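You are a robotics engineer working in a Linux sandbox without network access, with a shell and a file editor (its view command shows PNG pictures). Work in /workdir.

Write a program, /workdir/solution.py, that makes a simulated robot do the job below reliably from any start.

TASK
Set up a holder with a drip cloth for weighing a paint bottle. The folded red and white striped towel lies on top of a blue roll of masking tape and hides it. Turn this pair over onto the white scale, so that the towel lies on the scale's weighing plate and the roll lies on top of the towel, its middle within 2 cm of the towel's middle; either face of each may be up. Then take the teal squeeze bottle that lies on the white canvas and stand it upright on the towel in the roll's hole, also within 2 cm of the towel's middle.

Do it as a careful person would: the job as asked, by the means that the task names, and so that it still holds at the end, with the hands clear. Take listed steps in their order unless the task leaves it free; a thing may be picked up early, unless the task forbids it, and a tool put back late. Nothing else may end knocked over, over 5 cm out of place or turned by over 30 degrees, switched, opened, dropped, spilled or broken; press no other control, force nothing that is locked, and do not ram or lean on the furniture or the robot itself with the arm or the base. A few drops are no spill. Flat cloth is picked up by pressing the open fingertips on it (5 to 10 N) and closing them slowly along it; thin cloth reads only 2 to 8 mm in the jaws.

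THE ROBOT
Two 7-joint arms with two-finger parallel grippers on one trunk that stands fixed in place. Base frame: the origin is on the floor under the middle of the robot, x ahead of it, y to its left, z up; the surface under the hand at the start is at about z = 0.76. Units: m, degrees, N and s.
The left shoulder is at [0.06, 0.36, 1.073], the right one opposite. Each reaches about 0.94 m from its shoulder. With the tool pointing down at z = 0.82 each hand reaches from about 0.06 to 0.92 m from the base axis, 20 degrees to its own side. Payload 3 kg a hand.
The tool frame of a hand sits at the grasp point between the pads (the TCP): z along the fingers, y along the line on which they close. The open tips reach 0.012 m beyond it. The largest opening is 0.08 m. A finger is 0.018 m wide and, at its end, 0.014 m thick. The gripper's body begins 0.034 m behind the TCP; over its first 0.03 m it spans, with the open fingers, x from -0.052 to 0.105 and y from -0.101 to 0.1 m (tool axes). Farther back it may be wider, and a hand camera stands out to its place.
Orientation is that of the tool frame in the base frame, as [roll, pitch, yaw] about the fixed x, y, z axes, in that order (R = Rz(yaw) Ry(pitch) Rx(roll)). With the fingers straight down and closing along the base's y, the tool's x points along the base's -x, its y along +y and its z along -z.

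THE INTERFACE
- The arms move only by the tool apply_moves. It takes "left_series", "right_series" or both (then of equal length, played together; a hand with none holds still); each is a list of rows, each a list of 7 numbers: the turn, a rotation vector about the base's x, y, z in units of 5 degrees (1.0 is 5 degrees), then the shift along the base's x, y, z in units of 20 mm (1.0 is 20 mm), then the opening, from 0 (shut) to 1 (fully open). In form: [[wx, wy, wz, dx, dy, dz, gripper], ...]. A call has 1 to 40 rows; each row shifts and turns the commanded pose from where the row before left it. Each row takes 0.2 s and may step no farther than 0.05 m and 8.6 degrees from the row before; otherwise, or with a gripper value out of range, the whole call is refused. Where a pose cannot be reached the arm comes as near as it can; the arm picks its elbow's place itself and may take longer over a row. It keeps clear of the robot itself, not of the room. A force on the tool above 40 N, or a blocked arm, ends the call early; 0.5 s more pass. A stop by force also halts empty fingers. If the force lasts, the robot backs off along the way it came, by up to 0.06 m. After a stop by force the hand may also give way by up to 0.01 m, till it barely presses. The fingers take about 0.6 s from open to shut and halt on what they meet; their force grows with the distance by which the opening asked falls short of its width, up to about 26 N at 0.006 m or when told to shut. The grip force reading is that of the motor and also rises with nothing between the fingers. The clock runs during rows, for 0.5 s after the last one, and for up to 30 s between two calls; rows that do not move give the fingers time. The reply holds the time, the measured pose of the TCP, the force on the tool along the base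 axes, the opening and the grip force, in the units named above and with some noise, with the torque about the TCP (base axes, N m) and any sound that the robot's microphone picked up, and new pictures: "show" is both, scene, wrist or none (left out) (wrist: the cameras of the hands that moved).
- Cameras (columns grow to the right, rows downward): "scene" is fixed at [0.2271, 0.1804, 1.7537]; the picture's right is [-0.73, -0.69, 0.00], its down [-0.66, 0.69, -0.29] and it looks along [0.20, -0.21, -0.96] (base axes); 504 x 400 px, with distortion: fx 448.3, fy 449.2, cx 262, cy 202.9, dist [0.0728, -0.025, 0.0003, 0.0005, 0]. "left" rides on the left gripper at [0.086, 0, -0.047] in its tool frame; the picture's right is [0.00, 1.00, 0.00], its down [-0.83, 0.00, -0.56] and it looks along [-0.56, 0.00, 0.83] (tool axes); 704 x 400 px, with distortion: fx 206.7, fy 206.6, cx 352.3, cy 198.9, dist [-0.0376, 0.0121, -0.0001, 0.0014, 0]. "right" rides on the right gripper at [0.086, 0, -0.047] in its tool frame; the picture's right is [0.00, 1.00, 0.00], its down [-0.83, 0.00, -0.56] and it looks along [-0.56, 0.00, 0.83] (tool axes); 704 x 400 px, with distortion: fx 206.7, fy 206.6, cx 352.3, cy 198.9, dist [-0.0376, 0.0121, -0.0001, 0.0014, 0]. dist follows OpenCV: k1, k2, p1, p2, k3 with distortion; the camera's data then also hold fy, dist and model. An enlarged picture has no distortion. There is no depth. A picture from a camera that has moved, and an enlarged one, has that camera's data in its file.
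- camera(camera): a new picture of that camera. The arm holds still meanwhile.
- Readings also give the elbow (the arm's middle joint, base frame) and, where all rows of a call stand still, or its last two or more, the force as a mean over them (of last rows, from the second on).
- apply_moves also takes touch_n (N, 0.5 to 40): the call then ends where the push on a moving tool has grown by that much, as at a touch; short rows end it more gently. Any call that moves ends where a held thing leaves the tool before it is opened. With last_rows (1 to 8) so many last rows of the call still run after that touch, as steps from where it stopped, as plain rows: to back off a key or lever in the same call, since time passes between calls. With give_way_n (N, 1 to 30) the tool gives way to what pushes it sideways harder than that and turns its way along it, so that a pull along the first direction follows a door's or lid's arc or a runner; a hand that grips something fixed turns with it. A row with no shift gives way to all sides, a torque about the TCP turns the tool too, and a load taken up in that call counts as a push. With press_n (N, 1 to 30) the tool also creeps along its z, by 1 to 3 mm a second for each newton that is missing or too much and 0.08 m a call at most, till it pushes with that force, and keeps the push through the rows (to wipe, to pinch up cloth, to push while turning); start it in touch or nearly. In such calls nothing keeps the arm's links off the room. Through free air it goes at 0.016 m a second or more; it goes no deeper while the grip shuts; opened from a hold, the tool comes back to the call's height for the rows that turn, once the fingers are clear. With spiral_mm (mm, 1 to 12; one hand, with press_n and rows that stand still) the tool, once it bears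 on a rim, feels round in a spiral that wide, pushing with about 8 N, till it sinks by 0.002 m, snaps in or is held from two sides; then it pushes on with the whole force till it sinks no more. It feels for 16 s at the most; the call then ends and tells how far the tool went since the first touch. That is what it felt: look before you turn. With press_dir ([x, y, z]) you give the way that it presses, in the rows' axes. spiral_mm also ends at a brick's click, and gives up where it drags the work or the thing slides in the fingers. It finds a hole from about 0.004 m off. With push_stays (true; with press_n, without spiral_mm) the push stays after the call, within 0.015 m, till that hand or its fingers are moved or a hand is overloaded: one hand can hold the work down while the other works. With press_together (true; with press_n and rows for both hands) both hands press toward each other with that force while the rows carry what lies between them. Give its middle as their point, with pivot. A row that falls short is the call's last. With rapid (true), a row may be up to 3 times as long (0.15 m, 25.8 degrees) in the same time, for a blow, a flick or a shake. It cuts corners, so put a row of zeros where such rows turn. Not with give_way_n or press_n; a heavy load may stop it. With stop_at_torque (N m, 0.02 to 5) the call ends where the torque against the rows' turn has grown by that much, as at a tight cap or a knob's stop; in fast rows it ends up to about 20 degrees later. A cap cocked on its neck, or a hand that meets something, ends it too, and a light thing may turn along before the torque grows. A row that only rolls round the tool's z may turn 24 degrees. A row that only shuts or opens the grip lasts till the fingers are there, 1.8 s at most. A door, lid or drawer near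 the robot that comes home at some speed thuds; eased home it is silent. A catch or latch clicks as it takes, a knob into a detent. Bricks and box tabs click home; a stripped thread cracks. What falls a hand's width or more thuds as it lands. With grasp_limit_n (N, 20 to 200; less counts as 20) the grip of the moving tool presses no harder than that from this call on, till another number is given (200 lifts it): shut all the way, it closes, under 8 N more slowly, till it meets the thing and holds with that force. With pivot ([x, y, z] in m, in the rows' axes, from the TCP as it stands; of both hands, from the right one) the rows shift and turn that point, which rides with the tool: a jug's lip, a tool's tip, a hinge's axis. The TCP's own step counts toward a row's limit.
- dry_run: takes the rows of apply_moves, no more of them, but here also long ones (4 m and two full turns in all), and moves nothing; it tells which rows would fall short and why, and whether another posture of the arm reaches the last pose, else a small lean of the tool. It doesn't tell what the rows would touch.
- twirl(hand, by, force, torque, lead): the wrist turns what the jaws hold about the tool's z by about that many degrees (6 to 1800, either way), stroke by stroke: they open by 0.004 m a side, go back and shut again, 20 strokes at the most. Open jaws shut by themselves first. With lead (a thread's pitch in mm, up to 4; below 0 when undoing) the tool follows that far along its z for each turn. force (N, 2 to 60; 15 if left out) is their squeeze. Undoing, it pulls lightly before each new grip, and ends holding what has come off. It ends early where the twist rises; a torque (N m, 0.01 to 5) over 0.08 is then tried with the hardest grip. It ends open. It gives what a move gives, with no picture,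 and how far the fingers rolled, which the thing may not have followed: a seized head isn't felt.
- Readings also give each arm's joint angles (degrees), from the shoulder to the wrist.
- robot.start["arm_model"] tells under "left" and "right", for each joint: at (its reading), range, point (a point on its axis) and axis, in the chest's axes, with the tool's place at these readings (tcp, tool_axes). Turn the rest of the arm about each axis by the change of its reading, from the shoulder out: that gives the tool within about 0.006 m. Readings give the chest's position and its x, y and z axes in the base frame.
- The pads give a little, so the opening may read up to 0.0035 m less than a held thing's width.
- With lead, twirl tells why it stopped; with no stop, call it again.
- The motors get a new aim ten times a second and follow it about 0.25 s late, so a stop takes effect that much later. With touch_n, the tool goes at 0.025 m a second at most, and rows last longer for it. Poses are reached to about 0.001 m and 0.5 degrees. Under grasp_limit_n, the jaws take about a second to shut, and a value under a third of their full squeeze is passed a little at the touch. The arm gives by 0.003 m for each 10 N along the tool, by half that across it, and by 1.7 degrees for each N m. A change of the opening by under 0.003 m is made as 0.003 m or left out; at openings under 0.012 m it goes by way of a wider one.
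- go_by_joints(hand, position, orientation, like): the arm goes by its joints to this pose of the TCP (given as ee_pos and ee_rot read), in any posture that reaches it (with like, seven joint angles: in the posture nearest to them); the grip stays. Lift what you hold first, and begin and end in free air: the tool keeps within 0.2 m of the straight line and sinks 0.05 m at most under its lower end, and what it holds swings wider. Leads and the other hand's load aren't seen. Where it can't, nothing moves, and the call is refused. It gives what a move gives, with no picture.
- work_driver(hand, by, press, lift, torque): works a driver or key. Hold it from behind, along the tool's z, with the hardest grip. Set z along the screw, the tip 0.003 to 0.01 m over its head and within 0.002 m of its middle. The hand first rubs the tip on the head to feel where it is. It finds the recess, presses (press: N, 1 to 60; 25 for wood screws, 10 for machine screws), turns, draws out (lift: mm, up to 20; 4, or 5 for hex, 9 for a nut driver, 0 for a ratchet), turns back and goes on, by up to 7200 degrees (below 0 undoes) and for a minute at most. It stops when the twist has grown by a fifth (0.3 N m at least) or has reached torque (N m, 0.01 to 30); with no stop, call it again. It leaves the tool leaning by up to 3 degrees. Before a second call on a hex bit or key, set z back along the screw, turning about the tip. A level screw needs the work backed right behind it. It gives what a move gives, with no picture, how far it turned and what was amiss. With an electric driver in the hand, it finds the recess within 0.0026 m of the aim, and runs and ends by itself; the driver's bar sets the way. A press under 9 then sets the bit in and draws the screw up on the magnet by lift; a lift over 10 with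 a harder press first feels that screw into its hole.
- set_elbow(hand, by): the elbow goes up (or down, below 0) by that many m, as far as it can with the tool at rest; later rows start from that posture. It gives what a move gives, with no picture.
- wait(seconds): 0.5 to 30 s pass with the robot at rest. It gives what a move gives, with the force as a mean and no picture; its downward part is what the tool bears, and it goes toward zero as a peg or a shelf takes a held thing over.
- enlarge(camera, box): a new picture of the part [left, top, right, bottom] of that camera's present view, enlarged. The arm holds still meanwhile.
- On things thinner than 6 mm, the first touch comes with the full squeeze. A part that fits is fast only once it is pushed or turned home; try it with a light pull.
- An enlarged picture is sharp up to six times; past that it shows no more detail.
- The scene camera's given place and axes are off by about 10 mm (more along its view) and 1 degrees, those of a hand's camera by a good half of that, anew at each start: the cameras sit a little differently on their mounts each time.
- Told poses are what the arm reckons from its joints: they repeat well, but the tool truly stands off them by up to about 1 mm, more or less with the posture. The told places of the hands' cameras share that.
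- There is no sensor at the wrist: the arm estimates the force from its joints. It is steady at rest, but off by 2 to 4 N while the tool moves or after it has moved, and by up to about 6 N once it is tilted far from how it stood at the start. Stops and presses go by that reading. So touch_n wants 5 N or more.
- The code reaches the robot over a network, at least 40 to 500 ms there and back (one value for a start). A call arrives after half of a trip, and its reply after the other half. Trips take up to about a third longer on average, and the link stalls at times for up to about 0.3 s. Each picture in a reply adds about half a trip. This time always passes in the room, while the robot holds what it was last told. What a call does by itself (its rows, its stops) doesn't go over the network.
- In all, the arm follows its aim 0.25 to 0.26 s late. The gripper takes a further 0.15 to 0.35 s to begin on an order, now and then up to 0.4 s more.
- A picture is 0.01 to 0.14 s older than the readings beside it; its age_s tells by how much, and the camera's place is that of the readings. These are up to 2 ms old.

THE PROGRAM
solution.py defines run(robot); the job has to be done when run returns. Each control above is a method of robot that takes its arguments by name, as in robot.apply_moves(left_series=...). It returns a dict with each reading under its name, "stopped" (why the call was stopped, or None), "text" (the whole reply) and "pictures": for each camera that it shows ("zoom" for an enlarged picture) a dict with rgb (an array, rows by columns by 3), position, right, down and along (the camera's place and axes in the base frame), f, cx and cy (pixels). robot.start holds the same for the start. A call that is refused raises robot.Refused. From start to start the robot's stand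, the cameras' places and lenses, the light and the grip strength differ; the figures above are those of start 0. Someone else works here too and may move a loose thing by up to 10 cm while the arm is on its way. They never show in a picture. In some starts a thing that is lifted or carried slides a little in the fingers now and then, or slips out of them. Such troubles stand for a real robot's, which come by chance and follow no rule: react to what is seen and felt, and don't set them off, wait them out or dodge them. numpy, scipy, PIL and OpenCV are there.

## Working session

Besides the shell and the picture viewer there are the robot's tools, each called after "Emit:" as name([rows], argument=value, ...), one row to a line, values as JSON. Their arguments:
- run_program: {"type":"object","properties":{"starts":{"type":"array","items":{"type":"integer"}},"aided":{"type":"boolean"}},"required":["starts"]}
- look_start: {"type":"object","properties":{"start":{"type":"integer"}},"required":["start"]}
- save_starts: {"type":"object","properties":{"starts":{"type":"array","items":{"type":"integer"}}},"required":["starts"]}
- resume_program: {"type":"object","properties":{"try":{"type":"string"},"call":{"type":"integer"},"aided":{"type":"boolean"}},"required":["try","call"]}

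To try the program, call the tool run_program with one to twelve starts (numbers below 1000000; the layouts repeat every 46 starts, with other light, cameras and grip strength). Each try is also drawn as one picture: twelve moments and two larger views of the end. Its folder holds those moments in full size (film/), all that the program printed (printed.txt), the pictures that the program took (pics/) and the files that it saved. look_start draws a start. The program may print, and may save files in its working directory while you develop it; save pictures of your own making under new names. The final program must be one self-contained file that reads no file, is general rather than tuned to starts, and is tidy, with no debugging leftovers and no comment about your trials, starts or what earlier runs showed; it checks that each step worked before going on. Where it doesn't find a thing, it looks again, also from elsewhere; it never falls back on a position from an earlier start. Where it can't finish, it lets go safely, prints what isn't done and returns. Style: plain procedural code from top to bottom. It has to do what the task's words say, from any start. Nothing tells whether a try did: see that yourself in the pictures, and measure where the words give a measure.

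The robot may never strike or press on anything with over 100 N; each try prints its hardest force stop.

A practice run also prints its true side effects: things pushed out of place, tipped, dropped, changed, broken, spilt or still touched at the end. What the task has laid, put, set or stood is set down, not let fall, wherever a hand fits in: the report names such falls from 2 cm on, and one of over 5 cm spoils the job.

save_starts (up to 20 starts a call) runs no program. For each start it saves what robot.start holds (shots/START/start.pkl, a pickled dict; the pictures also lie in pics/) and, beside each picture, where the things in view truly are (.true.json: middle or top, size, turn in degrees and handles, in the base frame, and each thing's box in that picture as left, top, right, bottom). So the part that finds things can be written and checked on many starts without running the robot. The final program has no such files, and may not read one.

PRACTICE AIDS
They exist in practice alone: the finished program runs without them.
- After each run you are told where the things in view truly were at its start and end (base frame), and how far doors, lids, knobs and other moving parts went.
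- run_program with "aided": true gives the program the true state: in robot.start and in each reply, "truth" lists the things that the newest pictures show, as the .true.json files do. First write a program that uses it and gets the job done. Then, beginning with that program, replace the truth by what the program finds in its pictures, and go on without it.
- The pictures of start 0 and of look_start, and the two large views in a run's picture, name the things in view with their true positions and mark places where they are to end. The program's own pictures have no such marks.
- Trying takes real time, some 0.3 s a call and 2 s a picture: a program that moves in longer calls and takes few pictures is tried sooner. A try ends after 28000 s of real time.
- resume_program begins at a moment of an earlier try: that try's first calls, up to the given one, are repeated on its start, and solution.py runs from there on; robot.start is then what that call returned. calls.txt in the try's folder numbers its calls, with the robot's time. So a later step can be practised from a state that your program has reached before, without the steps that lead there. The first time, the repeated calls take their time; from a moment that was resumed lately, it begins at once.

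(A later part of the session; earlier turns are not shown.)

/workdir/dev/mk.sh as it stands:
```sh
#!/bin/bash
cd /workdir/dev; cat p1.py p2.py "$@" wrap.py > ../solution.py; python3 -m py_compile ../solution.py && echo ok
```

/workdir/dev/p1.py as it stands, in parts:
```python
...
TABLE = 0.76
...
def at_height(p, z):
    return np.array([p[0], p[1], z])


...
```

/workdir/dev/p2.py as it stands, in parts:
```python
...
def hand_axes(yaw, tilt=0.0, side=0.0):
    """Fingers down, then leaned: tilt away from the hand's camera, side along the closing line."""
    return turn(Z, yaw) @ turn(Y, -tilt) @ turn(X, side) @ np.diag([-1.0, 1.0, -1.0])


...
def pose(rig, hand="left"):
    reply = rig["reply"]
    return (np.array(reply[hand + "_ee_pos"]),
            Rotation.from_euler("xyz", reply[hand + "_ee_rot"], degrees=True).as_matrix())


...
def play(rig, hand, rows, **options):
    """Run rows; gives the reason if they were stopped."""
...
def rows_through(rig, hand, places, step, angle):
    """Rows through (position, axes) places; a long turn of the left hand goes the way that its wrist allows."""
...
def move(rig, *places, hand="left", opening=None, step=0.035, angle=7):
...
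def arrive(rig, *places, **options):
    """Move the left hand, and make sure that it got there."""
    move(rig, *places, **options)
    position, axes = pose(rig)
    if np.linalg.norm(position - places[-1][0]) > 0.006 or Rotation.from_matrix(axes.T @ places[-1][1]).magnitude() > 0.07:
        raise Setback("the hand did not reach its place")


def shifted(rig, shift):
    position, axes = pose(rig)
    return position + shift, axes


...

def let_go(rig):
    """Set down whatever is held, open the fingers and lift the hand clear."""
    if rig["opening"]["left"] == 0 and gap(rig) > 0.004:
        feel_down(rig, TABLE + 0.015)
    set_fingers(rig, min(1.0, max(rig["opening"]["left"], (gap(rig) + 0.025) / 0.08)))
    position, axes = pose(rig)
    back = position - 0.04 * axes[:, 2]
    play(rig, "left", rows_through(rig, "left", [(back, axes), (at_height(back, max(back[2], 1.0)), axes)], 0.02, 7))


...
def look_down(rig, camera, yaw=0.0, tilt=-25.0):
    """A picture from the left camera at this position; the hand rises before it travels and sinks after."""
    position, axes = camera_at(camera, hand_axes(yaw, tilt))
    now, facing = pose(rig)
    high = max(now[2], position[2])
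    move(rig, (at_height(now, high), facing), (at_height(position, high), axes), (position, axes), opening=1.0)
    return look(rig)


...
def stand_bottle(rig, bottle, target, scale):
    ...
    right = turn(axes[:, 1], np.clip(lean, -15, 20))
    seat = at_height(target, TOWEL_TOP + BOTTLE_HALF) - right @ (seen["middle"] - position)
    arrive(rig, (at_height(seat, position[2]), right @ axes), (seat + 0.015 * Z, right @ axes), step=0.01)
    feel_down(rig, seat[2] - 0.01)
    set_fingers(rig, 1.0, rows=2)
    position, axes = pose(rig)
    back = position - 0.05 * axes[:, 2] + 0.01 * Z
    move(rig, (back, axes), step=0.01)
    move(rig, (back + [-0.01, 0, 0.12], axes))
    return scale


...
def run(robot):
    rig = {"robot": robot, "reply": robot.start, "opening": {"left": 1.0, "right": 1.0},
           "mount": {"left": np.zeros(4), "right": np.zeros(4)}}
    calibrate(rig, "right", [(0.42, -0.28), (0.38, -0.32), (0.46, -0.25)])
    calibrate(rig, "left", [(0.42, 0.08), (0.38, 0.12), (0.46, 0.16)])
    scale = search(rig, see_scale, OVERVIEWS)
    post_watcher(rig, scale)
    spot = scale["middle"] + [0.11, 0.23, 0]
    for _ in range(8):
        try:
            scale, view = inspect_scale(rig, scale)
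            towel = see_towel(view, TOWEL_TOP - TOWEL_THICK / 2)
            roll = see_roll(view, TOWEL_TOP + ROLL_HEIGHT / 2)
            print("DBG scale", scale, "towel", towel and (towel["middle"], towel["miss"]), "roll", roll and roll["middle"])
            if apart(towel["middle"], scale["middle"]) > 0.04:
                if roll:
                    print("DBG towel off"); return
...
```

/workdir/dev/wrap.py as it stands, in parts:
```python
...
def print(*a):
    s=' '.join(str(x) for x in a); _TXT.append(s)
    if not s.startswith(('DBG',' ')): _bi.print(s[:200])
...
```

View /workdir/runs/015_start11/film.png

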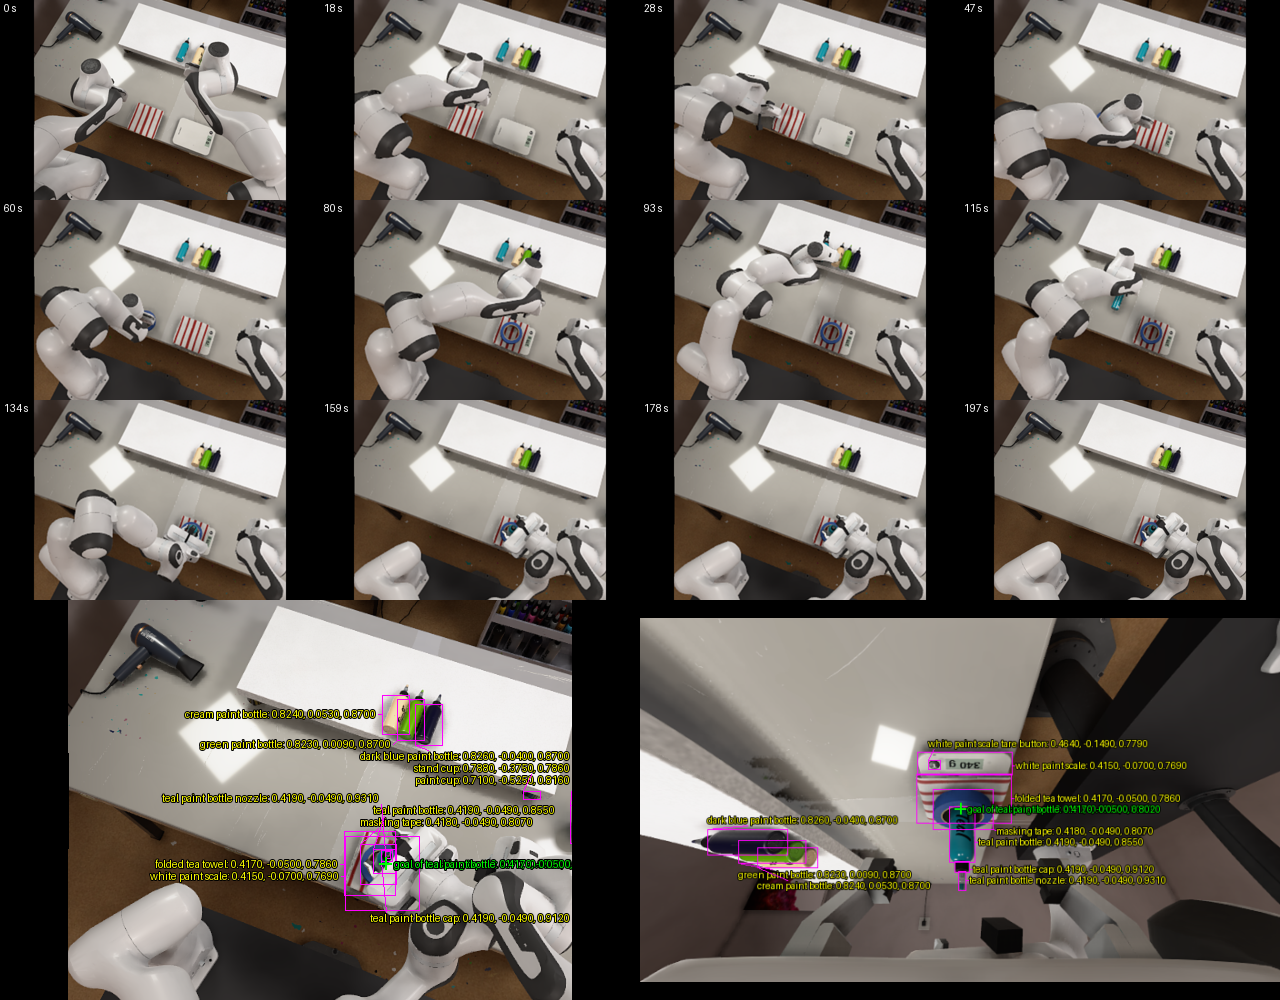

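```bash
cd /workdir/dev; python3 - <<'E'
s=open('p2.py').read()
s=s.replace('''def let_go(rig):''','''def unwind(rig):
    """Lift the left hand away and bring the arm back to its ordinary posture."""
    position, axes = pose(rig)
    home = np.array([0.48, 0.2, TABLE + 0.37])
    play(rig, "left", rows_through(rig, "left", [(at_height(position, home[2] - 0.07), axes), (home, axes)], 0.035, 7))
    try:
        rig["reply"] = rig["robot"].go_by_joints(hand="left", position=home.tolist(), orientation=[180, 0, 180],
                                                 like=rig["robot"].start["left_joint angles"])
    except rig["robot"].Refused:
        play(rig, "left", rows_through(rig, "left", [(home, hand_axes(-90)), (home, hand_axes(0))], 0.035, 7))


def let_go(rig):''')
s=s.replace('''    position, axes = pose(rig)
    back = position - 0.04 * axes[:, 2]
    play(rig, "left", rows_through(rig, "left", [(back, axes), (at_height(back, max(back[2], 1.0)), axes)], 0.02, 7))
''','''    play(rig, "left", rows_through(rig, "left", [shifted(rig, -0.04 * pose(rig)[1][:, 2])], 0.02, 7))
    unwind(rig)
''')
s=s.replace('''    move(rig, (back + [-0.01, 0, 0.12], axes))
''','''    unwind(rig)
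''')
s=s.replace('''    move(rig, (at_height(now, high), facing), (at_height(position, high), axes), (position, axes), opening=1.0)''','''    arrive(rig, (at_height(now, high), facing), (at_height(position, high), axes), (position, axes), opening=1.0)''')
s=s.replace("for _ in range(8):","for _ in range(6):")
open('p2.py','w').write(s)
E
./mk.sh
cat > ev.py <<'E'
import sys,glob,re
# brief event listing: TRUE lines with their picture tags, setbacks, unexpected stops
for d in sorted(glob.glob('/workdir/runs/%s_start*'%sys.argv[1]),key=lambda s:int(s.split('start')[-1])):
    if len(sys.argv)>2 and d.split('start')[-1] not in sys.argv[2:]: continue
    tag='start'; out=[]; first={}
    for l in open(d+'/log.txt'):
        l=l.rstrip()
        m=re.match(r'  #(\d+) pic(\d+) \w+ ?(\w*)',l)
        if m: tag=m[3][:9]+m[2]
        elif l.startswith('    TRUE'):
            k=l.split()[1]; v=[int(x) for x in re.findall(r'-?\d+',l)]
            if k not in first: first[k]=v
            if tag!='start' and not tag.startswith('calib'):
                o=first['scale']; out.append('%s:%s(%d,%d,%d|%d,%d)'%(tag,k[0].upper(),v[0]-o[0],v[1]-o[1]-18,v[2],v[3],v[4]))
        elif l.startswith('Setback') or 'Error' in l or 'towel off' in l or l.startswith('Not'): out.append('<<'+l[:110]+'>>')
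    print(d.split('_')[-1],' '.join(out))
E
```

```text
ok
```

Emit:
run_program(starts=[12,14,15,16,17,18,19,20,21,22,23,24], aided=true)

```text
start 12: the program ran to its end; ended at 199 s after 99 calls; force stops 0; side effects: none; picture: runs/016_start12/film.png
truly, at the start (base frame, m): folded tea towel middle [0.45, 0.15, 0.793], turned -90.0 degrees; white paint scale pan top [0.465, -0.102, 0.778], turned 0.0 degrees; teal paint bottle middle [0.874, 0.092, 0.87], turned -91.0 degrees; white paint scale middle [0.465, -0.12, 0.769], turned 0.0 degrees; white paint scale tare button middle [0.513, -0.199, 0.779], slid to -0.0 (shut 0.0, open 0.002); stand cup middle [0.838, 0.423, 0.786], turned -80.0 degrees; dark blue paint bottle middle [0.876, -0.091, 0.87], turned -92.0 degrees; green paint bottle middle [0.873, -0.041, 0.87], turned -91.0 degrees; cream paint bottle middle [0.874, 0.003, 0.87], turned -91.0 degrees
truly, at the end (base frame, m): folded tea towel middle [0.466, -0.1, 0.786], turned -89.0 degrees; white paint scale pan top [0.465, -0.102, 0.778], turned 0.0 degrees; masking tape middle [0.465, -0.099, 0.807], turned -89.0 degrees; teal paint bottle middle [0.722, 0.119, 0.821], turned -77.0 degrees; white paint scale tare button middle [0.513, -0.199, 0.779], slid to -0.0 (shut 0.0, open 0.002); white paint scale middle [0.465, -0.12, 0.769], turned 0.0 degrees; teal paint bottle nozzle middle [0.722, 0.119, 0.896], turned to 0.0 degrees (shut 0.0, open 180.0); teal paint bottle cap middle [0.722, 0.119, 0.878], turned -77.0 degrees; paint cup middle [0.76, -0.575, 0.816], turned -70.0 degrees; stand cup middle [0.837, -0.425, 0.786], turned -10.0 degrees
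truly, parts that move: white paint scale tare button slides from 0 (shut) to 2 (open) mm: -0 at the start, -0 to -0 on the way, -0 at the end; green paint bottle nozzle turns from 0 (shut) to 180 (open) degrees: 0 at the start, 0 to 0 on the way, 0 at the end; dark blue paint bottle nozzle turns from 0 (shut) to 180 (open) degrees: 0 at the start, 0 to 0 on the way, 0 at the end; teal paint bottle nozzle turns from 0 (shut) to 180 (open) degrees: 0 at the start, 0 to 0 on the way, 0 at the end; cream paint bottle nozzle turns from 0 (shut) to 180 (open) degrees: 0 at the start, 0 to 0 on the way, 0 at the end
Setback: the left arm was stopped: stopped in row 8 (left hand): the held thing left the tool; the commanded pose is now the measured one
Setback: the teal bottle is not to be seen
Setback: the teal bottle is not to be seen
Setback: the teal bottle is not to be seen

start 14: the program ran to its end; ended at 156 s after 72 calls; force stops 0; side effects: none; picture: runs/016_start14/film.png
truly, at the start (base frame, m): folded tea towel middle [0.4, 0.15, 0.793], turned -90.0 degrees; white paint scale pan top [0.415, -0.102, 0.778], turned 0.0 degrees; masking tape middle [0.4, 0.15, 0.772], turned -90.0 degrees; teal paint bottle middle [0.824, 0.092, 0.87], turned -91.0 degrees; white paint scale tare button middle [0.463, -0.199, 0.779], slid to -0.0 (shut 0.0, open 0.002); white paint scale middle [0.415, -0.12, 0.769], turned 0.0 degrees; dark blue paint bottle middle [0.826, -0.091, 0.87], turned -92.0 degrees; stand cup middle [0.788, 0.423, 0.786], turned -80.0 degrees; green paint bottle middle [0.823, -0.041, 0.87], turned -91.0 degrees; cream paint bottle middle [0.824, 0.003, 0.87], turned -91.0 degrees; dark blue paint bottle cap middle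 [0.883, -0.092, 0.87], turned -92.0 degrees; green paint bottle cap middle [0.88, -0.042, 0.87], turned -91.0 degrees; dark blue paint bottle nozzle middle [0.901, -0.093, 0.87], turned to 0.0 degrees (shut 0.0, open 180.0); green paint bottle nozzle middle [0.898, -0.043, 0.87], turned to 0.0 degrees (shut 0.0, open 180.0); cream paint bottle cap middle [0.881, 0.002, 0.87], turned -91.0 degrees; stand cup middle [0.787, -0.425, 0.786], turned -10.0 degrees
truly, at the end (base frame, m): folded tea towel middle [0.418, -0.103, 0.786], turned -91.0 degrees; masking tape middle [0.418, -0.106, 0.807], turned -90.0 degrees; teal paint bottle middle [0.422, -0.108, 0.855], turned -100.0 degrees; teal paint bottle nozzle middle [0.422, -0.108, 0.931], turned to 0.0 degrees (shut 0.0, open 180.0); teal paint bottle cap middle [0.422, -0.108, 0.912], turned -100.0 degrees; white paint scale tare button middle [0.463, -0.199, 0.779], slid to -0.0 (shut 0.0, open 0.002); white paint scale middle [0.415, -0.12, 0.769], turned 0.0 degrees; green paint bottle middle [0.823, -0.041, 0.87], turned -91.0 degrees; dark blue paint bottle middle [0.826, -0.091, 0.87], turned -92.0 degrees; cream paint bottle middle [0.824, 0.003, 0.87], turned -91.0 degrees; paint cup middle [0.71, -0.575, 0.816], turned -70.0 degrees; green paint bottle cap middle [0.88, -0.042, 0.87], turned -91.0 degrees; dark blue paint bottle cap middle [0.883, -0.092, 0.87], turned -92.0 degrees; cream paint bottle cap middle [0.881, 0.002, 0.87], turned -91.0 degrees; green paint bottle nozzle middle [0.898, -0.043, 0.87], turned to 0.0 degrees (shut 0.0, open 180.0); dark blue paint bottle nozzle middle [0.901, -0.093, 0.87], turned to 0.0 degrees (shut 0.0, open 180.0)
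truly, parts that move: white paint scale tare button slides from 0 (shut) to 2 (open) mm: -0 at the start, -0 to -0 on the way, -0 at the end; dark blue paint bottle nozzle turns from 0 (shut) to 180 (open) degrees: 0 at the start, 0 to 0 on the way, 0 at the end; green paint bottle nozzle turns from 0 (shut) to 180 (open) degrees: 0 at the start, 0 to 0 on the way, 0 at the end; teal paint bottle nozzle turns from 0 (shut) to 180 (open) degrees: 0 at the start, 0 to 0 on the way, 0 at the end; cream paint bottle nozzle turns from 0 (shut) to 180 (open) degrees: 0 at the start, 0 to 0 on the way, 0 at the end

start 15: the program ran to its end; ended at 145 s after 70 calls; force stops 0; side effects: none; picture: runs/016_start15/film.png
truly, at the start (base frame, m): folded tea towel middle [0.35, 0.15, 0.793], turned -90.0 degrees; white paint scale pan top [0.365, -0.102, 0.778], turned 0.0 degrees; teal paint bottle middle [0.774, 0.092, 0.87], turned -91.0 degrees; dark blue paint bottle middle [0.776, -0.09, 0.87], turned -92.0 degrees; green paint bottle middle [0.773, -0.041, 0.87], turned -91.0 degrees; dark blue paint bottle cap middle [0.833, -0.092, 0.87], turned -92.0 degrees; dark blue paint bottle nozzle middle [0.851, -0.093, 0.87], turned to 0.0 degrees (shut 0.0, open 180.0); cream paint bottle middle [0.774, 0.003, 0.87], turned -91.0 degrees; green paint bottle cap middle [0.83, -0.042, 0.87], turned -91.0 degrees; green paint bottle nozzle middle [0.848, -0.042, 0.87], turned to 0.0 degrees (shut 0.0, open 180.0); cream paint bottle cap middle [0.831, 0.002, 0.87], turned -91.0 degrees; cream paint bottle nozzle middle [0.85, 0.002, 0.87], turned to 0.0 degrees (shut 0.0, open 180.0); canvas middle [0.85, 0.0, 0.83], turned -90.0 degrees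; stand cup middle [0.738, -0.425, 0.786], turned -10.0 degrees; white paint scale tare button middle [0.414, -0.199, 0.779], slid to -0.0 (shut 0.0, open 0.002); teal paint bottle cap middle [0.831, 0.091, 0.87], turned -91.0 degrees
truly, at the end (base frame, m): folded tea towel middle [0.368, -0.101, 0.786], turned -92.0 degrees; masking tape middle [0.366, -0.099, 0.807], turned -91.0 degrees; teal paint bottle middle [0.375, -0.085, 0.855], turned -101.0 degrees; teal paint bottle nozzle middle [0.375, -0.085, 0.931], turned to 0.0 degrees (shut 0.0, open 180.0); teal paint bottle cap middle [0.375, -0.085, 0.912], turned -101.0 degrees; white paint scale tare button middle [0.414, -0.199, 0.779], slid to -0.0 (shut 0.0, open 0.002); white paint scale middle [0.365, -0.12, 0.769], turned 0.0 degrees; green paint bottle middle [0.773, -0.041, 0.87], turned -91.0 degrees; dark blue paint bottle middle [0.776, -0.09, 0.87], turned -92.0 degrees; cream paint bottle middle [0.774, 0.003, 0.87], turned -91.0 degrees; paint cup middle [0.66, -0.575, 0.816], turned -70.0 degrees; green paint bottle cap middle [0.83, -0.042, 0.87], turned -91.0 degrees; dark blue paint bottle cap middle [0.833, -0.092, 0.87], turned -92.0 degrees; cream paint bottle cap middle [0.831, 0.002, 0.87], turned -91.0 degrees
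truly, parts that move: dark blue paint bottle nozzle turns from 0 (shut) to 180 (open) degrees: 0 at the start, 0 to 0 on the way, 0 at the end; green paint bottle nozzle turns from 0 (shut) to 180 (open) degrees: 0 at the start, 0 to 0 on the way, 0 at the end; cream paint bottle nozzle turns from 0 (shut) to 180 (open) degrees: 0 at the start, 0 to 0 on the way, 0 at the end; white paint scale tare button slides from 0 (shut) to 2 (open) mm: -0 at the start, -0 to -0 on the way, -0 at the end; teal paint bottle nozzle turns from 0 (shut) to 180 (open) degrees: 0 at the start, 0 to 0 on the way, 0 at the end
Setback: the hand did not reach its place

start 16: the program ran to its end; ended at 143 s after 72 calls; force stops 0; side effects: none; picture: runs/016_start16/film.png
truly, at the start (base frame, m): folded tea towel middle [0.4, 0.2, 0.793], turned -90.0 degrees; white paint scale pan top [0.415, -0.052, 0.778], turned 0.0 degrees; teal paint bottle middle [0.824, 0.142, 0.87], turned -91.0 degrees; dark blue paint bottle middle [0.826, -0.041, 0.87], turned -92.0 degrees; green paint bottle middle [0.823, 0.009, 0.87], turned -91.0 degrees; white paint scale tare button middle [0.463, -0.149, 0.779], slid to -0.0 (shut 0.0, open 0.002); cream paint bottle middle [0.824, 0.053, 0.87], turned -91.0 degrees; dark blue paint bottle cap middle [0.883, -0.042, 0.87], turned -92.0 degrees; white paint scale middle [0.415, -0.07, 0.769], turned 0.0 degrees; dark blue paint bottle nozzle middle [0.901, -0.043, 0.87], turned to 0.0 degrees (shut 0.0, open 180.0); green paint bottle cap middle [0.88, 0.008, 0.87], turned -91.0 degrees; green paint bottle nozzle middle [0.898, 0.007, 0.87], turned to 0.0 degrees (shut 0.0, open 180.0); cream paint bottle cap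 middle [0.881, 0.052, 0.87], turned -91.0 degrees; cream paint bottle nozzle middle [0.9, 0.052, 0.87], turned to 0.0 degrees (shut 0.0, open 180.0); canvas middle [0.9, 0.05, 0.83], turned -90.0 degrees; stand cup middle [0.787, -0.375, 0.786], turned -10.0 degrees
truly, at the end (base frame, m): folded tea towel middle [0.419, -0.051, 0.786], turned -90.0 degrees; masking tape middle [0.417, -0.051, 0.807], turned -89.0 degrees; teal paint bottle middle [0.415, -0.05, 0.855], turned -99.0 degrees; teal paint bottle nozzle middle [0.415, -0.05, 0.931], turned to 0.0 degrees (shut 0.0, open 180.0); teal paint bottle cap middle [0.415, -0.05, 0.912], turned -99.0 degrees; white paint scale tare button middle [0.463, -0.149, 0.779], slid to -0.0 (shut 0.0, open 0.002); white paint scale middle [0.415, -0.07, 0.769], turned 0.0 degrees; green paint bottle middle [0.823, 0.009, 0.87], turned -91.0 degrees; dark blue paint bottle middle [0.826, -0.041, 0.87], turned -92.0 degrees; cream paint bottle middle [0.824, 0.053, 0.87], turned -91.0 degrees; paint cup middle [0.71, -0.525, 0.816], turned -70.0 degrees; green paint bottle cap middle [0.88, 0.008, 0.87], turned -91.0 degrees; dark blue paint bottle cap middle [0.883, -0.042, 0.87], turned -92.0 degrees; cream paint bottle cap middle [0.881, 0.052, 0.87], turned -91.0 degrees
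truly, parts that move: white paint scale tare button slides from 0 (shut) to 2 (open) mm: -0 at the start, -0 to -0 on the way, -0 at the end; dark blue paint bottle nozzle turns from 0 (shut) to 180 (open) degrees: 0 at the start, 0 to 0 on the way, 0 at the end; green paint bottle nozzle turns from 0 (shut) to 180 (open) degrees: 0 at the start, 0 to 0 on the way, 0 at the end; cream paint bottle nozzle turns from 0 (shut) to 180 (open) degrees: 0 at the start, 0 to 0 on the way, 0 at the end; teal paint bottle nozzle turns from 0 (shut) to 180 (open) degrees: 0 at the start, 0 to 0 on the way, 0 at the end

start 17: the program ran to its end; ended at 160 s after 72 calls; force stops 0; side effects: none; picture: runs/016_start17/film.png
truly, at the start (base frame, m): folded tea towel middle [0.45, 0.15, 0.793], turned -90.0 degrees; white paint scale pan top [0.465, -0.102, 0.778], turned 0.0 degrees; teal paint bottle middle [0.874, 0.092, 0.87], turned -91.0 degrees; white paint scale middle [0.465, -0.12, 0.769], turned 0.0 degrees; white paint scale tare button middle [0.513, -0.199, 0.779], slid to -0.0 (shut 0.0, open 0.002); green paint bottle middle [0.873, -0.041, 0.87], turned -91.0 degrees; dark blue paint bottle middle [0.876, -0.091, 0.87], turned -92.0 degrees; cream paint bottle middle [0.874, 0.003, 0.87], turned -91.0 degrees; stand cup middle [0.838, 0.423, 0.786], turned -80.0 degrees
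truly, at the end (base frame, m): folded tea towel middle [0.467, -0.106, 0.786], turned -92.0 degrees; masking tape middle [0.464, -0.109, 0.807], turned -91.0 degrees; teal paint bottle middle [0.465, -0.111, 0.855], turned -100.0 degrees; teal paint bottle nozzle middle [0.465, -0.111, 0.931], turned to 0.0 degrees (shut 0.0, open 180.0); teal paint bottle cap middle [0.465, -0.111, 0.912], turned -100.0 degrees; white paint scale middle [0.465, -0.12, 0.769], turned 0.0 degrees; white paint scale tare button middle [0.513, -0.199, 0.779], slid to -0.0 (shut 0.0, open 0.002); green paint bottle middle [0.873, -0.041, 0.87], turned -91.0 degrees; dark blue paint bottle middle [0.876, -0.091, 0.87], turned -92.0 degrees; cream paint bottle middle [0.874, 0.003, 0.87], turned -91.0 degrees; paint cup middle [0.76, -0.575, 0.816], turned -70.0 degrees; stand cup middle [0.837, -0.425, 0.786], turned -10.0 degrees; green paint bottle cap middle [0.93, -0.042, 0.87], turned -91.0 degrees; dark blue paint bottle cap middle [0.932, -0.092, 0.87], turned -92.0 degrees; cream paint bottle cap middle [0.931, 0.002, 0.87], turned -91.0 degrees
truly, parts that move: white paint scale tare button slides from 0 (shut) to 2 (open) mm: -0 at the start, -0 to -0 on the way, -0 at the end; teal paint bottle nozzle turns from 0 (shut) to 180 (open) degrees: 0 at the start, 0 to 0 on the way, 0 at the end; green paint bottle nozzle turns from 0 (shut) to 180 (open) degrees: 0 at the start, 0 to 0 on the way, 0 at the end; dark blue paint bottle nozzle turns from 0 (shut) to 180 (open) degrees: 0 at the start, 0 to 0 on the way, 0 at the end; cream paint bottle nozzle turns from 0 (shut) to 180 (open) degrees: 0 at the start, 0 to 0 on the way, 0 at the end

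start 18: the program ran to its end; ended at 143 s after 72 calls; force stops 0; side effects: none; picture: runs/016_start18/film.png
truly, at the start (base frame, m): folded tea towel middle [0.4, 0.1, 0.793], turned -90.0 degrees; white paint scale pan top [0.415, -0.152, 0.778], turned 0.0 degrees; teal paint bottle middle [0.824, 0.042, 0.87], turned -91.0 degrees; dark blue paint bottle middle [0.826, -0.141, 0.87], turned -92.0 degrees; white paint scale tare button middle [0.463, -0.249, 0.779], slid to -0.0 (shut 0.0, open 0.002); green paint bottle middle [0.823, -0.091, 0.87], turned -91.0 degrees; cream paint bottle middle [0.824, -0.047, 0.87], turned -91.0 degrees; dark blue paint bottle cap middle [0.883, -0.142, 0.87], turned -92.0 degrees; white paint scale middle [0.415, -0.17, 0.769], turned 0.0 degrees; dark blue paint bottle nozzle middle [0.901, -0.143, 0.87], turned to 0.0 degrees (shut 0.0, open 180.0); green paint bottle cap middle [0.88, -0.092, 0.87], turned -91.0 degrees; green paint bottle nozzle middle [0.898, -0.093, 0.87], turned to 0.0 degrees (shut 0.0, open 180.0); cream paint bottle cap middle [0.881, -0.048, 0.87], turned -91.0 degrees; stand cup middle [0.787, -0.475, 0.786], turned -10.0 degrees; stand cup middle [0.788, 0.373, 0.786], turned -80.0 degrees; canvas middle [0.9, -0.05, 0.83], turned -90.0 degrees
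truly, at the end (base frame, m): folded tea towel middle [0.418, -0.151, 0.786], turned -91.0 degrees; masking tape middle [0.417, -0.15, 0.807], turned -90.0 degrees; teal paint bottle middle [0.419, -0.15, 0.855], turned -100.0 degrees; teal paint bottle nozzle middle [0.419, -0.15, 0.931], turned to 0.0 degrees (shut 0.0, open 180.0); teal paint bottle cap middle [0.419, -0.15, 0.912], turned -100.0 degrees; white paint scale tare button middle [0.463, -0.249, 0.779], slid to -0.0 (shut 0.0, open 0.002); white paint scale middle [0.415, -0.17, 0.769], turned 0.0 degrees; green paint bottle middle [0.823, -0.091, 0.87], turned -91.0 degrees; dark blue paint bottle middle [0.826, -0.141, 0.87], turned -92.0 degrees; cream paint bottle middle [0.824, -0.047, 0.87], turned -91.0 degrees; paint cup middle [0.71, -0.625, 0.816], turned -70.0 degrees; stand cup middle [0.787, -0.475, 0.786], turned -10.0 degrees; green paint bottle cap middle [0.88, -0.092, 0.87], turned -91.0 degrees; dark blue paint bottle cap middle [0.883, -0.142, 0.87], turned -92.0 degrees; cream paint bottle cap middle [0.881, -0.048, 0.87], turned -91.0 degrees; dark blue paint bottle nozzle middle [0.901, -0.143, 0.87], turned to 0.0 degrees (shut 0.0, open 180.0)
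truly, parts that move: white paint scale tare button slides from 0 (shut) to 2 (open) mm: -0 at the start, -0 to -0 on the way, -0 at the end; dark blue paint bottle nozzle turns from 0 (shut) to 180 (open) degrees: 0 at the start, 0 to 0 on the way, 0 at the end; green paint bottle nozzle turns from 0 (shut) to 180 (open) degrees: 0 at the start, 0 to 0 on the way, 0 at the end; teal paint bottle nozzle turns from 0 (shut) to 180 (open) degrees: 0 at the start, 0 to 0 on the way, 0 at the end; cream paint bottle nozzle turns from 0 (shut) to 180 (open) degrees: 0 at the start, 0 to 0 on the way, 0 at the end

start 19: the program ran to its end; ended at 142 s after 72 calls; force stops 0; side effects: none; picture: runs/016_start19/film.png
truly, at the start (base frame, m): folded tea towel middle [0.4, 0.15, 0.793], turned -90.0 degrees; white paint scale pan top [0.415, -0.102, 0.778], turned 0.0 degrees; teal paint bottle middle [0.824, 0.092, 0.87], turned -91.0 degrees; dark blue paint bottle middle [0.826, -0.09, 0.87], turned -92.0 degrees; green paint bottle middle [0.823, -0.041, 0.87], turned -91.0 degrees; white paint scale tare button middle [0.464, -0.199, 0.779], slid to -0.0 (shut 0.0, open 0.002); cream paint bottle middle [0.824, 0.003, 0.87], turned -91.0 degrees; dark blue paint bottle cap middle [0.883, -0.092, 0.87], turned -92.0 degrees; dark blue paint bottle nozzle middle [0.901, -0.093, 0.87], turned to 0.0 degrees (shut 0.0, open 180.0); stand cup middle [0.787, 0.423, 0.786], turned -80.0 degrees; green paint bottle cap middle [0.88, -0.042, 0.87], turned -91.0 degrees; green paint bottle nozzle middle [0.898, -0.042, 0.87], turned to 0.0 degrees (shut 0.0, open 180.0); white paint scale middle [0.415, -0.12, 0.769], turned 0.0 degrees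; cream paint bottle cap middle [0.881, 0.002, 0.87], turned -91.0 degrees; cream paint bottle nozzle middle [0.9, 0.002, 0.87], turned to 0.0 degrees (shut 0.0, open 180.0); stand cup middle [0.788, -0.425, 0.786], turned -10.0 degrees
truly, at the end (base frame, m): folded tea towel middle [0.418, -0.103, 0.786], turned -92.0 degrees; masking tape middle [0.418, -0.105, 0.807], turned -89.0 degrees; teal paint bottle middle [0.416, -0.106, 0.855], turned -100.0 degrees; teal paint bottle nozzle middle [0.416, -0.106, 0.931], turned to 0.0 degrees (shut 0.0, open 180.0); teal paint bottle cap middle [0.416, -0.106, 0.912], turned -100.0 degrees; white paint scale tare button middle [0.464, -0.199, 0.779], slid to -0.0 (shut 0.0, open 0.002); white paint scale middle [0.415, -0.12, 0.769], turned 0.0 degrees; green paint bottle middle [0.823, -0.041, 0.87], turned -91.0 degrees; dark blue paint bottle middle [0.826, -0.09, 0.87], turned -92.0 degrees; cream paint bottle middle [0.824, 0.003, 0.87], turned -91.0 degrees; paint cup middle [0.71, -0.575, 0.816], turned -70.0 degrees; green paint bottle cap middle [0.88, -0.042, 0.87], turned -91.0 degrees; dark blue paint bottle cap middle [0.883, -0.092, 0.87], turned -92.0 degrees; cream paint bottle cap middle [0.881, 0.002, 0.87], turned -91.0 degrees; green paint bottle nozzle middle [0.898, -0.042, 0.87], turned to 0.0 degrees (shut 0.0, open 180.0); dark blue paint bottle nozzle middle [0.901, -0.093, 0.87], turned to 0.0 degrees (shut 0.0, open 180.0)
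truly, parts that move: white paint scale tare button slides from 0 (shut) to 2 (open) mm: -0 at the start, -0 to -0 on the way, -0 at the end; dark blue paint bottle nozzle turns from 0 (shut) to 180 (open) degrees: 0 at the start, 0 to 0 on the way, 0 at the end; green paint bottle nozzle turns from 0 (shut) to 180 (open) degrees: 0 at the start, 0 to 0 on the way, 0 at the end; cream paint bottle nozzle turns from 0 (shut) to 180 (open) degrees: 0 at the start, 0 to 0 on the way, 0 at the end; teal paint bottle nozzle turns from 0 (shut) to 180 (open) degrees: 0 at the start, 0 to 0 on the way, 0 at the end

start 20: the program ran to its end; ended at 146 s after 70 calls; force stops 0; side effects: none; picture: runs/016_start20/film.png
truly, at the start (base frame, m): folded tea towel middle [0.35, 0.15, 0.793], turned -90.0 degrees; white paint scale pan top [0.365, -0.102, 0.778], turned 0.0 degrees; teal paint bottle middle [0.774, 0.092, 0.87], turned -91.0 degrees; dark blue paint bottle middle [0.776, -0.09, 0.87], turned -92.0 degrees; green paint bottle middle [0.773, -0.041, 0.87], turned -91.0 degrees; cream paint bottle middle [0.774, 0.003, 0.87], turned -91.0 degrees; white paint scale tare button middle [0.414, -0.199, 0.779], slid to -0.0 (shut 0.0, open 0.002); dark blue paint bottle cap middle [0.833, -0.092, 0.87], turned -92.0 degrees; green paint bottle cap middle [0.83, -0.042, 0.87], turned -91.0 degrees; dark blue paint bottle nozzle middle [0.851, -0.093, 0.87], turned to 0.0 degrees (shut 0.0, open 180.0); green paint bottle nozzle middle [0.848, -0.042, 0.87], turned to 0.0 degrees (shut 0.0, open 180.0); white paint scale middle [0.365, -0.12, 0.769], turned 0.0 degrees; cream paint bottle cap middle [0.831, 0.002, 0.87], turned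 -91.0 degrees; cream paint bottle nozzle middle [0.85, 0.002, 0.87], turned to 0.0 degrees (shut 0.0, open 180.0); canvas middle [0.85, 0.0, 0.83], turned -90.0 degrees; teal paint bottle cap middle [0.831, 0.091, 0.87], turned -91.0 degrees
truly, at the end (base frame, m): folded tea towel middle [0.367, -0.102, 0.786], turned -91.0 degrees; white paint scale pan top [0.365, -0.102, 0.778], turned 0.0 degrees; masking tape middle [0.368, -0.1, 0.807], turned -90.0 degrees; teal paint bottle middle [0.376, -0.086, 0.855], turned -101.0 degrees; teal paint bottle nozzle middle [0.376, -0.086, 0.931], turned to 0.0 degrees (shut 0.0, open 180.0); teal paint bottle cap middle [0.376, -0.086, 0.912], turned -101.0 degrees; white paint scale tare button middle [0.414, -0.199, 0.779], slid to -0.0 (shut 0.0, open 0.002); white paint scale middle [0.365, -0.12, 0.769], turned 0.0 degrees; green paint bottle middle [0.773, -0.041, 0.87], turned -91.0 degrees; dark blue paint bottle middle [0.776, -0.09, 0.87], turned -92.0 degrees; cream paint bottle middle [0.774, 0.003, 0.87], turned -91.0 degrees; paint cup middle [0.66, -0.575, 0.816], turned -70.0 degrees; stand cup middle [0.738, -0.425, 0.786], turned -10.0 degrees; green paint bottle cap middle [0.83, -0.042, 0.87], turned -91.0 degrees; dark blue paint bottle cap middle [0.833, -0.092, 0.87], turned -92.0 degrees; cream paint bottle cap middle [0.831, 0.002, 0.87], turned -91.0 degrees
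truly, parts that move: white paint scale tare button slides from 0 (shut) to 2 (open) mm: -0 at the start, -0 to -0 on the way, -0 at the end; dark blue paint bottle nozzle turns from 0 (shut) to 180 (open) degrees: 0 at the start, 0 to 0 on the way, 0 at the end; green paint bottle nozzle turns from 0 (shut) to 180 (open) degrees: 0 at the start, 0 to 0 on the way, 0 at the end; cream paint bottle nozzle turns from 0 (shut) to 180 (open) degrees: 0 at the start, 0 to 0 on the way, 0 at the end; teal paint bottle nozzle turns from 0 (shut) to 180 (open) degrees: 0 at the start, 0 to 0 on the way, 0 at the end
Setback: the hand did not reach its place

start 21: the program ran to its end; ended at 143 s after 72 calls; force stops 0; side effects: none; picture: runs/016_start21/film.png
truly, at the start (base frame, m): folded tea towel middle [0.4, 0.2, 0.793], turned -90.0 degrees; white paint scale pan top [0.415, -0.052, 0.778], turned 0.0 degrees; teal paint bottle middle [0.824, 0.142, 0.87], turned -91.0 degrees; white paint scale middle [0.415, -0.07, 0.769], turned 0.0 degrees; white paint scale tare button middle [0.463, -0.149, 0.779], slid to -0.0 (shut 0.0, open 0.002); stand cup middle [0.788, 0.473, 0.786], turned -80.0 degrees
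truly, at the end (base frame, m): folded tea towel middle [0.418, -0.05, 0.786], turned -92.0 degrees; masking tape middle [0.418, -0.05, 0.807], turned -90.0 degrees; teal paint bottle middle [0.416, -0.051, 0.855], turned -100.0 degrees; teal paint bottle nozzle middle [0.416, -0.051, 0.931], turned to 0.0 degrees (shut 0.0, open 180.0); teal paint bottle cap middle [0.416, -0.051, 0.912], turned -100.0 degrees; white paint scale tare button middle [0.463, -0.149, 0.779], slid to -0.0 (shut 0.0, open 0.002); white paint scale middle [0.415, -0.07, 0.769], turned 0.0 degrees; green paint bottle middle [0.823, 0.009, 0.87], turned -91.0 degrees; dark blue paint bottle middle [0.826, -0.041, 0.87], turned -92.0 degrees; cream paint bottle middle [0.824, 0.053, 0.87], turned -91.0 degrees; paint cup middle [0.71, -0.525, 0.816], turned -70.0 degrees; green paint bottle cap middle [0.88, 0.008, 0.87], turned -91.0 degrees; dark blue paint bottle cap middle [0.883, -0.042, 0.87], turned -92.0 degrees; cream paint bottle cap middle [0.881, 0.052, 0.87], turned -91.0 degrees; green paint bottle nozzle middle [0.898, 0.007, 0.87], turned to 0.0 degrees (shut 0.0, open 180.0)
truly, parts that move: white paint scale tare button slides from 0 (shut) to 2 (open) mm: -0 at the start, -0 to -0 on the way, -0 at the end; cream paint bottle nozzle turns from 0 (shut) to 180 (open) degrees: 0 at the start, 0 to 0 on the way, 0 at the end; green paint bottle nozzle turns from 0 (shut) to 180 (open) degrees: 0 at the start, 0 to 0 on the way, 0 at the end; dark blue paint bottle nozzle turns from 0 (shut) to 180 (open) degrees: 0 at the start, 0 to 0 on the way, 0 at the end; teal paint bottle nozzle turns from 0 (shut) to 180 (open) degrees: 0 at the start, 0 to 0 on the way, 0 at the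 end

start 22: the program ran to its end; ended at 207 s after 92 calls; force stops 1, the hardest at 40 N; side effects: tea towel was dropped, not set down; picture: runs/016_start22/film.png
truly, at the start (base frame, m): folded tea towel middle [0.45, 0.15, 0.793], turned -90.0 degrees; white paint scale pan top [0.465, -0.102, 0.778], turned 0.0 degrees; teal paint bottle middle [0.874, 0.092, 0.87], turned -91.0 degrees; dark blue paint bottle middle [0.876, -0.09, 0.87], turned -92.0 degrees; green paint bottle middle [0.873, -0.041, 0.87], turned -91.0 degrees; cream paint bottle middle [0.874, 0.003, 0.87], turned -91.0 degrees; dark blue paint bottle cap middle [0.933, -0.092, 0.87], turned -92.0 degrees; white paint scale tare button middle [0.514, -0.199, 0.779], slid to -0.0 (shut 0.0, open 0.002); green paint bottle cap middle [0.93, -0.042, 0.87], turned -91.0 degrees; dark blue paint bottle nozzle middle [0.951, -0.093, 0.87], turned to 0.0 degrees (shut 0.0, open 180.0); green paint bottle nozzle middle [0.948, -0.042, 0.87], turned to 0.0 degrees (shut 0.0, open 180.0); cream paint bottle cap middle [0.931, 0.002, 0.87], turned -91.0 degrees; white paint scale middle [0.465, -0.12, 0.769], turned 0.0 degrees; cream paint bottle nozzle middle [0.95, 0.002, 0.87], turned to 0.0 degrees (shut 0.0, open 180.0); canvas middle [0.95, 0.0, 0.83], turned -90.0 degrees; teal paint bottle cap middle [0.931, 0.091, 0.87], turned -91.0 degrees
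truly, at the end (base frame, m): folded tea towel middle [0.452, 0.132, 0.781], turned -85.0 degrees; white paint scale pan top [0.465, -0.102, 0.778], turned 0.0 degrees; masking tape middle [0.453, 0.106, 0.772], turned -90.0 degrees; teal paint bottle middle [0.874, 0.092, 0.87], turned -91.0 degrees; white paint scale tare button middle [0.514, -0.199, 0.779], slid to -0.0 (shut 0.0, open 0.002); white paint scale middle [0.465, -0.12, 0.769], turned 0.0 degrees; paint cup middle [0.76, -0.575, 0.816], turned -70.0 degrees; stand cup middle [0.838, -0.425, 0.786], turned -10.0 degrees
truly, parts that move: white paint scale tare button slides from 0 (shut) to 2 (open) mm: -0 at the start, -0 to -0 on the way, -0 at the end; dark blue paint bottle nozzle turns from 0 (shut) to 180 (open) degrees: 0 at the start, 0 to 0 on the way, 0 at the end; green paint bottle nozzle turns from 0 (shut) to 180 (open) degrees: 0 at the start, 0 to 0 on the way, 0 at the end; cream paint bottle nozzle turns from 0 (shut) to 180 (open) degrees: 0 at the start, 0 to 0 on the way, 0 at the end; teal paint bottle nozzle turns from 0 (shut) to 180 (open) degrees: 0 at the start, 0 to 0 on the way, 0 at the end
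Setback: the left arm was stopped: stopped in row 11 (left hand): the held thing left the tool; the commanded pose is now the measured one
Setback: the left arm was stopped: stopped in row 4 (left hand): the force on the tool passed its limit at 40 N (the readings are from after the stop); the commanded pose is now the measured one
Setback: the towel is not in the fingers (gap 0 mm)
Setback: the towel is not in the fingers (gap 0 mm)
Setback: the towel is not in the fingers (gap 0 mm)
Setback: the towel is not in the fingers (gap 0 mm)

start 23: the program ran to its end; ended at 141 s after 72 calls; force stops 0; side effects: none; picture: runs/016_start23/film.png
truly, at the start (base frame, m): folded tea towel middle [0.4, 0.1, 0.793], turned -90.0 degrees; white paint scale pan top [0.415, -0.152, 0.778], turned 0.0 degrees; teal paint bottle middle [0.824, 0.042, 0.87], turned -91.0 degrees; dark blue paint bottle middle [0.826, -0.14, 0.87], turned -92.0 degrees; green paint bottle middle [0.823, -0.091, 0.87], turned -91.0 degrees; cream paint bottle middle [0.824, -0.047, 0.87], turned -91.0 degrees; white paint scale tare button middle [0.464, -0.249, 0.779], slid to -0.0 (shut 0.0, open 0.002); dark blue paint bottle cap middle [0.883, -0.142, 0.87], turned -92.0 degrees; green paint bottle cap middle [0.88, -0.092, 0.87], turned -91.0 degrees; dark blue paint bottle nozzle middle [0.901, -0.143, 0.87], turned to 0.0 degrees (shut 0.0, open 180.0); green paint bottle nozzle middle [0.898, -0.092, 0.87], turned to 0.0 degrees (shut 0.0, open 180.0); cream paint bottle cap middle [0.881, -0.048, 0.87], turned -91.0 degrees; white paint scale middle [0.415, -0.17, 0.769], turned 0.0 degrees; cream paint bottle nozzle middle [0.9, -0.048, 0.87], turned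 to 0.0 degrees (shut 0.0, open 180.0); canvas middle [0.9, -0.05, 0.83], turned -90.0 degrees; teal paint bottle cap middle [0.881, 0.041, 0.87], turned -91.0 degrees
truly, at the end (base frame, m): folded tea towel middle [0.418, -0.15, 0.786], turned -90.0 degrees; masking tape middle [0.421, -0.151, 0.807], turned -88.0 degrees; teal paint bottle middle [0.424, -0.152, 0.855], turned -100.0 degrees; teal paint bottle nozzle middle [0.424, -0.152, 0.931], turned to 0.0 degrees (shut 0.0, open 180.0); teal paint bottle cap middle [0.424, -0.152, 0.912], turned -100.0 degrees; white paint scale tare button middle [0.464, -0.249, 0.779], slid to -0.0 (shut 0.0, open 0.002); white paint scale middle [0.415, -0.17, 0.769], turned 0.0 degrees; green paint bottle middle [0.823, -0.091, 0.87], turned -91.0 degrees; dark blue paint bottle middle [0.826, -0.14, 0.87], turned -92.0 degrees; cream paint bottle middle [0.824, -0.047, 0.87], turned -91.0 degrees; paint cup middle [0.71, -0.625, 0.816], turned -70.0 degrees; green paint bottle cap middle [0.88, -0.092, 0.87], turned -91.0 degrees; stand cup middle [0.788, -0.475, 0.786], turned -10.0 degrees; dark blue paint bottle cap middle [0.883, -0.142, 0.87], turned -92.0 degrees; cream paint bottle cap middle [0.881, -0.048, 0.87], turned -91.0 degrees; green paint bottle nozzle middle [0.898, -0.092, 0.87], turned to 0.0 degrees (shut 0.0, open 180.0)
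truly, parts that move: white paint scale tare button slides from 0 (shut) to 2 (open) mm: -0 at the start, -0 to -0 on the way, -0 at the end; dark blue paint bottle nozzle turns from 0 (shut) to 180 (open) degrees: 0 at the start, 0 to 0 on the way, 0 at the end; green paint bottle nozzle turns from 0 (shut) to 180 (open) degrees: 0 at the start, 0 to 0 on the way, 0 at the end; cream paint bottle nozzle turns from 0 (shut) to 180 (open) degrees: 0 at the start, 0 to 0 on the way, 0 at the end; teal paint bottle nozzle turns from 0 (shut) to 180 (open) degrees: 0 at the start, 0 to 0 on the way, 0 at the end

start 24: the program ran to its end; ended at 158 s after 72 calls; force stops 0; side effects: none; picture: runs/016_start24/film.png
truly, at the start (base frame, m): folded tea towel middle [0.4, 0.15, 0.793], turned -90.0 degrees; white paint scale pan top [0.415, -0.102, 0.778], turned 0.0 degrees; teal paint bottle middle [0.824, 0.092, 0.87], turned -91.0 degrees; dark blue paint bottle middle [0.826, -0.09, 0.87], turned -92.0 degrees; green paint bottle middle [0.823, -0.041, 0.87], turned -91.0 degrees; dark blue paint bottle cap middle [0.883, -0.092, 0.87], turned -92.0 degrees; cream paint bottle middle [0.824, 0.003, 0.87], turned -91.0 degrees; dark blue paint bottle nozzle middle [0.901, -0.093, 0.87], turned to 0.0 degrees (shut 0.0, open 180.0); green paint bottle cap middle [0.88, -0.042, 0.87], turned -91.0 degrees; green paint bottle nozzle middle [0.898, -0.042, 0.87], turned to 0.0 degrees (shut 0.0, open 180.0); cream paint bottle cap middle [0.881, 0.002, 0.87], turned -91.0 degrees; cream paint bottle nozzle middle [0.9, 0.002, 0.87], turned to 0.0 degrees (shut 0.0, open 180.0); white paint scale tare button middle [0.464, -0.199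, 0.779], slid to -0.0 (shut 0.0, open 0.002); stand cup middle [0.787, 0.423, 0.786], turned -80.0 degrees; canvas middle [0.9, 0.0, 0.83], turned -90.0 degrees; teal paint bottle cap middle [0.881, 0.091, 0.87], turned -91.0 degrees
truly, at the end (base frame, m): folded tea towel middle [0.418, -0.104, 0.786], turned -91.0 degrees; masking tape middle [0.42, -0.105, 0.807], turned -89.0 degrees; teal paint bottle middle [0.423, -0.106, 0.855], turned -100.0 degrees; teal paint bottle nozzle middle [0.423, -0.106, 0.931], turned to 0.0 degrees (shut 0.0, open 180.0); teal paint bottle cap middle [0.423, -0.106, 0.912], turned -100.0 degrees; white paint scale tare button middle [0.464, -0.199, 0.779], slid to -0.0 (shut 0.0, open 0.002); white paint scale middle [0.415, -0.12, 0.769], turned 0.0 degrees; green paint bottle middle [0.823, -0.041, 0.87], turned -91.0 degrees; dark blue paint bottle middle [0.826, -0.09, 0.87], turned -92.0 degrees; cream paint bottle middle [0.824, 0.003, 0.87], turned -91.0 degrees; paint cup middle [0.71, -0.575, 0.816], turned -70.0 degrees; stand cup middle [0.788, -0.424, 0.786], turned -10.0 degrees; green paint bottle cap middle [0.88, -0.042, 0.87], turned -91.0 degrees; dark blue paint bottle cap middle [0.883, -0.092, 0.87], turned -92.0 degrees; cream paint bottle cap middle [0.881, 0.002, 0.87], turned -91.0 degrees; green paint bottle nozzle middle [0.898, -0.042, 0.87], turned to 0.0 degrees (shut 0.0, open 180.0)
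truly, parts that move: dark blue paint bottle nozzle turns from 0 (shut) to 180 (open) degrees: 0 at the start, 0 to 0 on the way, 0 at the end; green paint bottle nozzle turns from 0 (shut) to 180 (open) degrees: 0 at the start, 0 to 0 on the way, 0 at the end; cream paint bottle nozzle turns from 0 (shut) to 180 (open) degrees: 0 at the start, 0 to 0 on the way, 0 at the end; white paint scale tare button slides from 0 (shut) to 2 (open) mm: -0 at the start, -0 to -0 on the way, -0 at the end; teal paint bottle nozzle turns from 0 (shut) to 180 (open) degrees: 0 at the start, 0 to 0 on the way, 0 at the end
```

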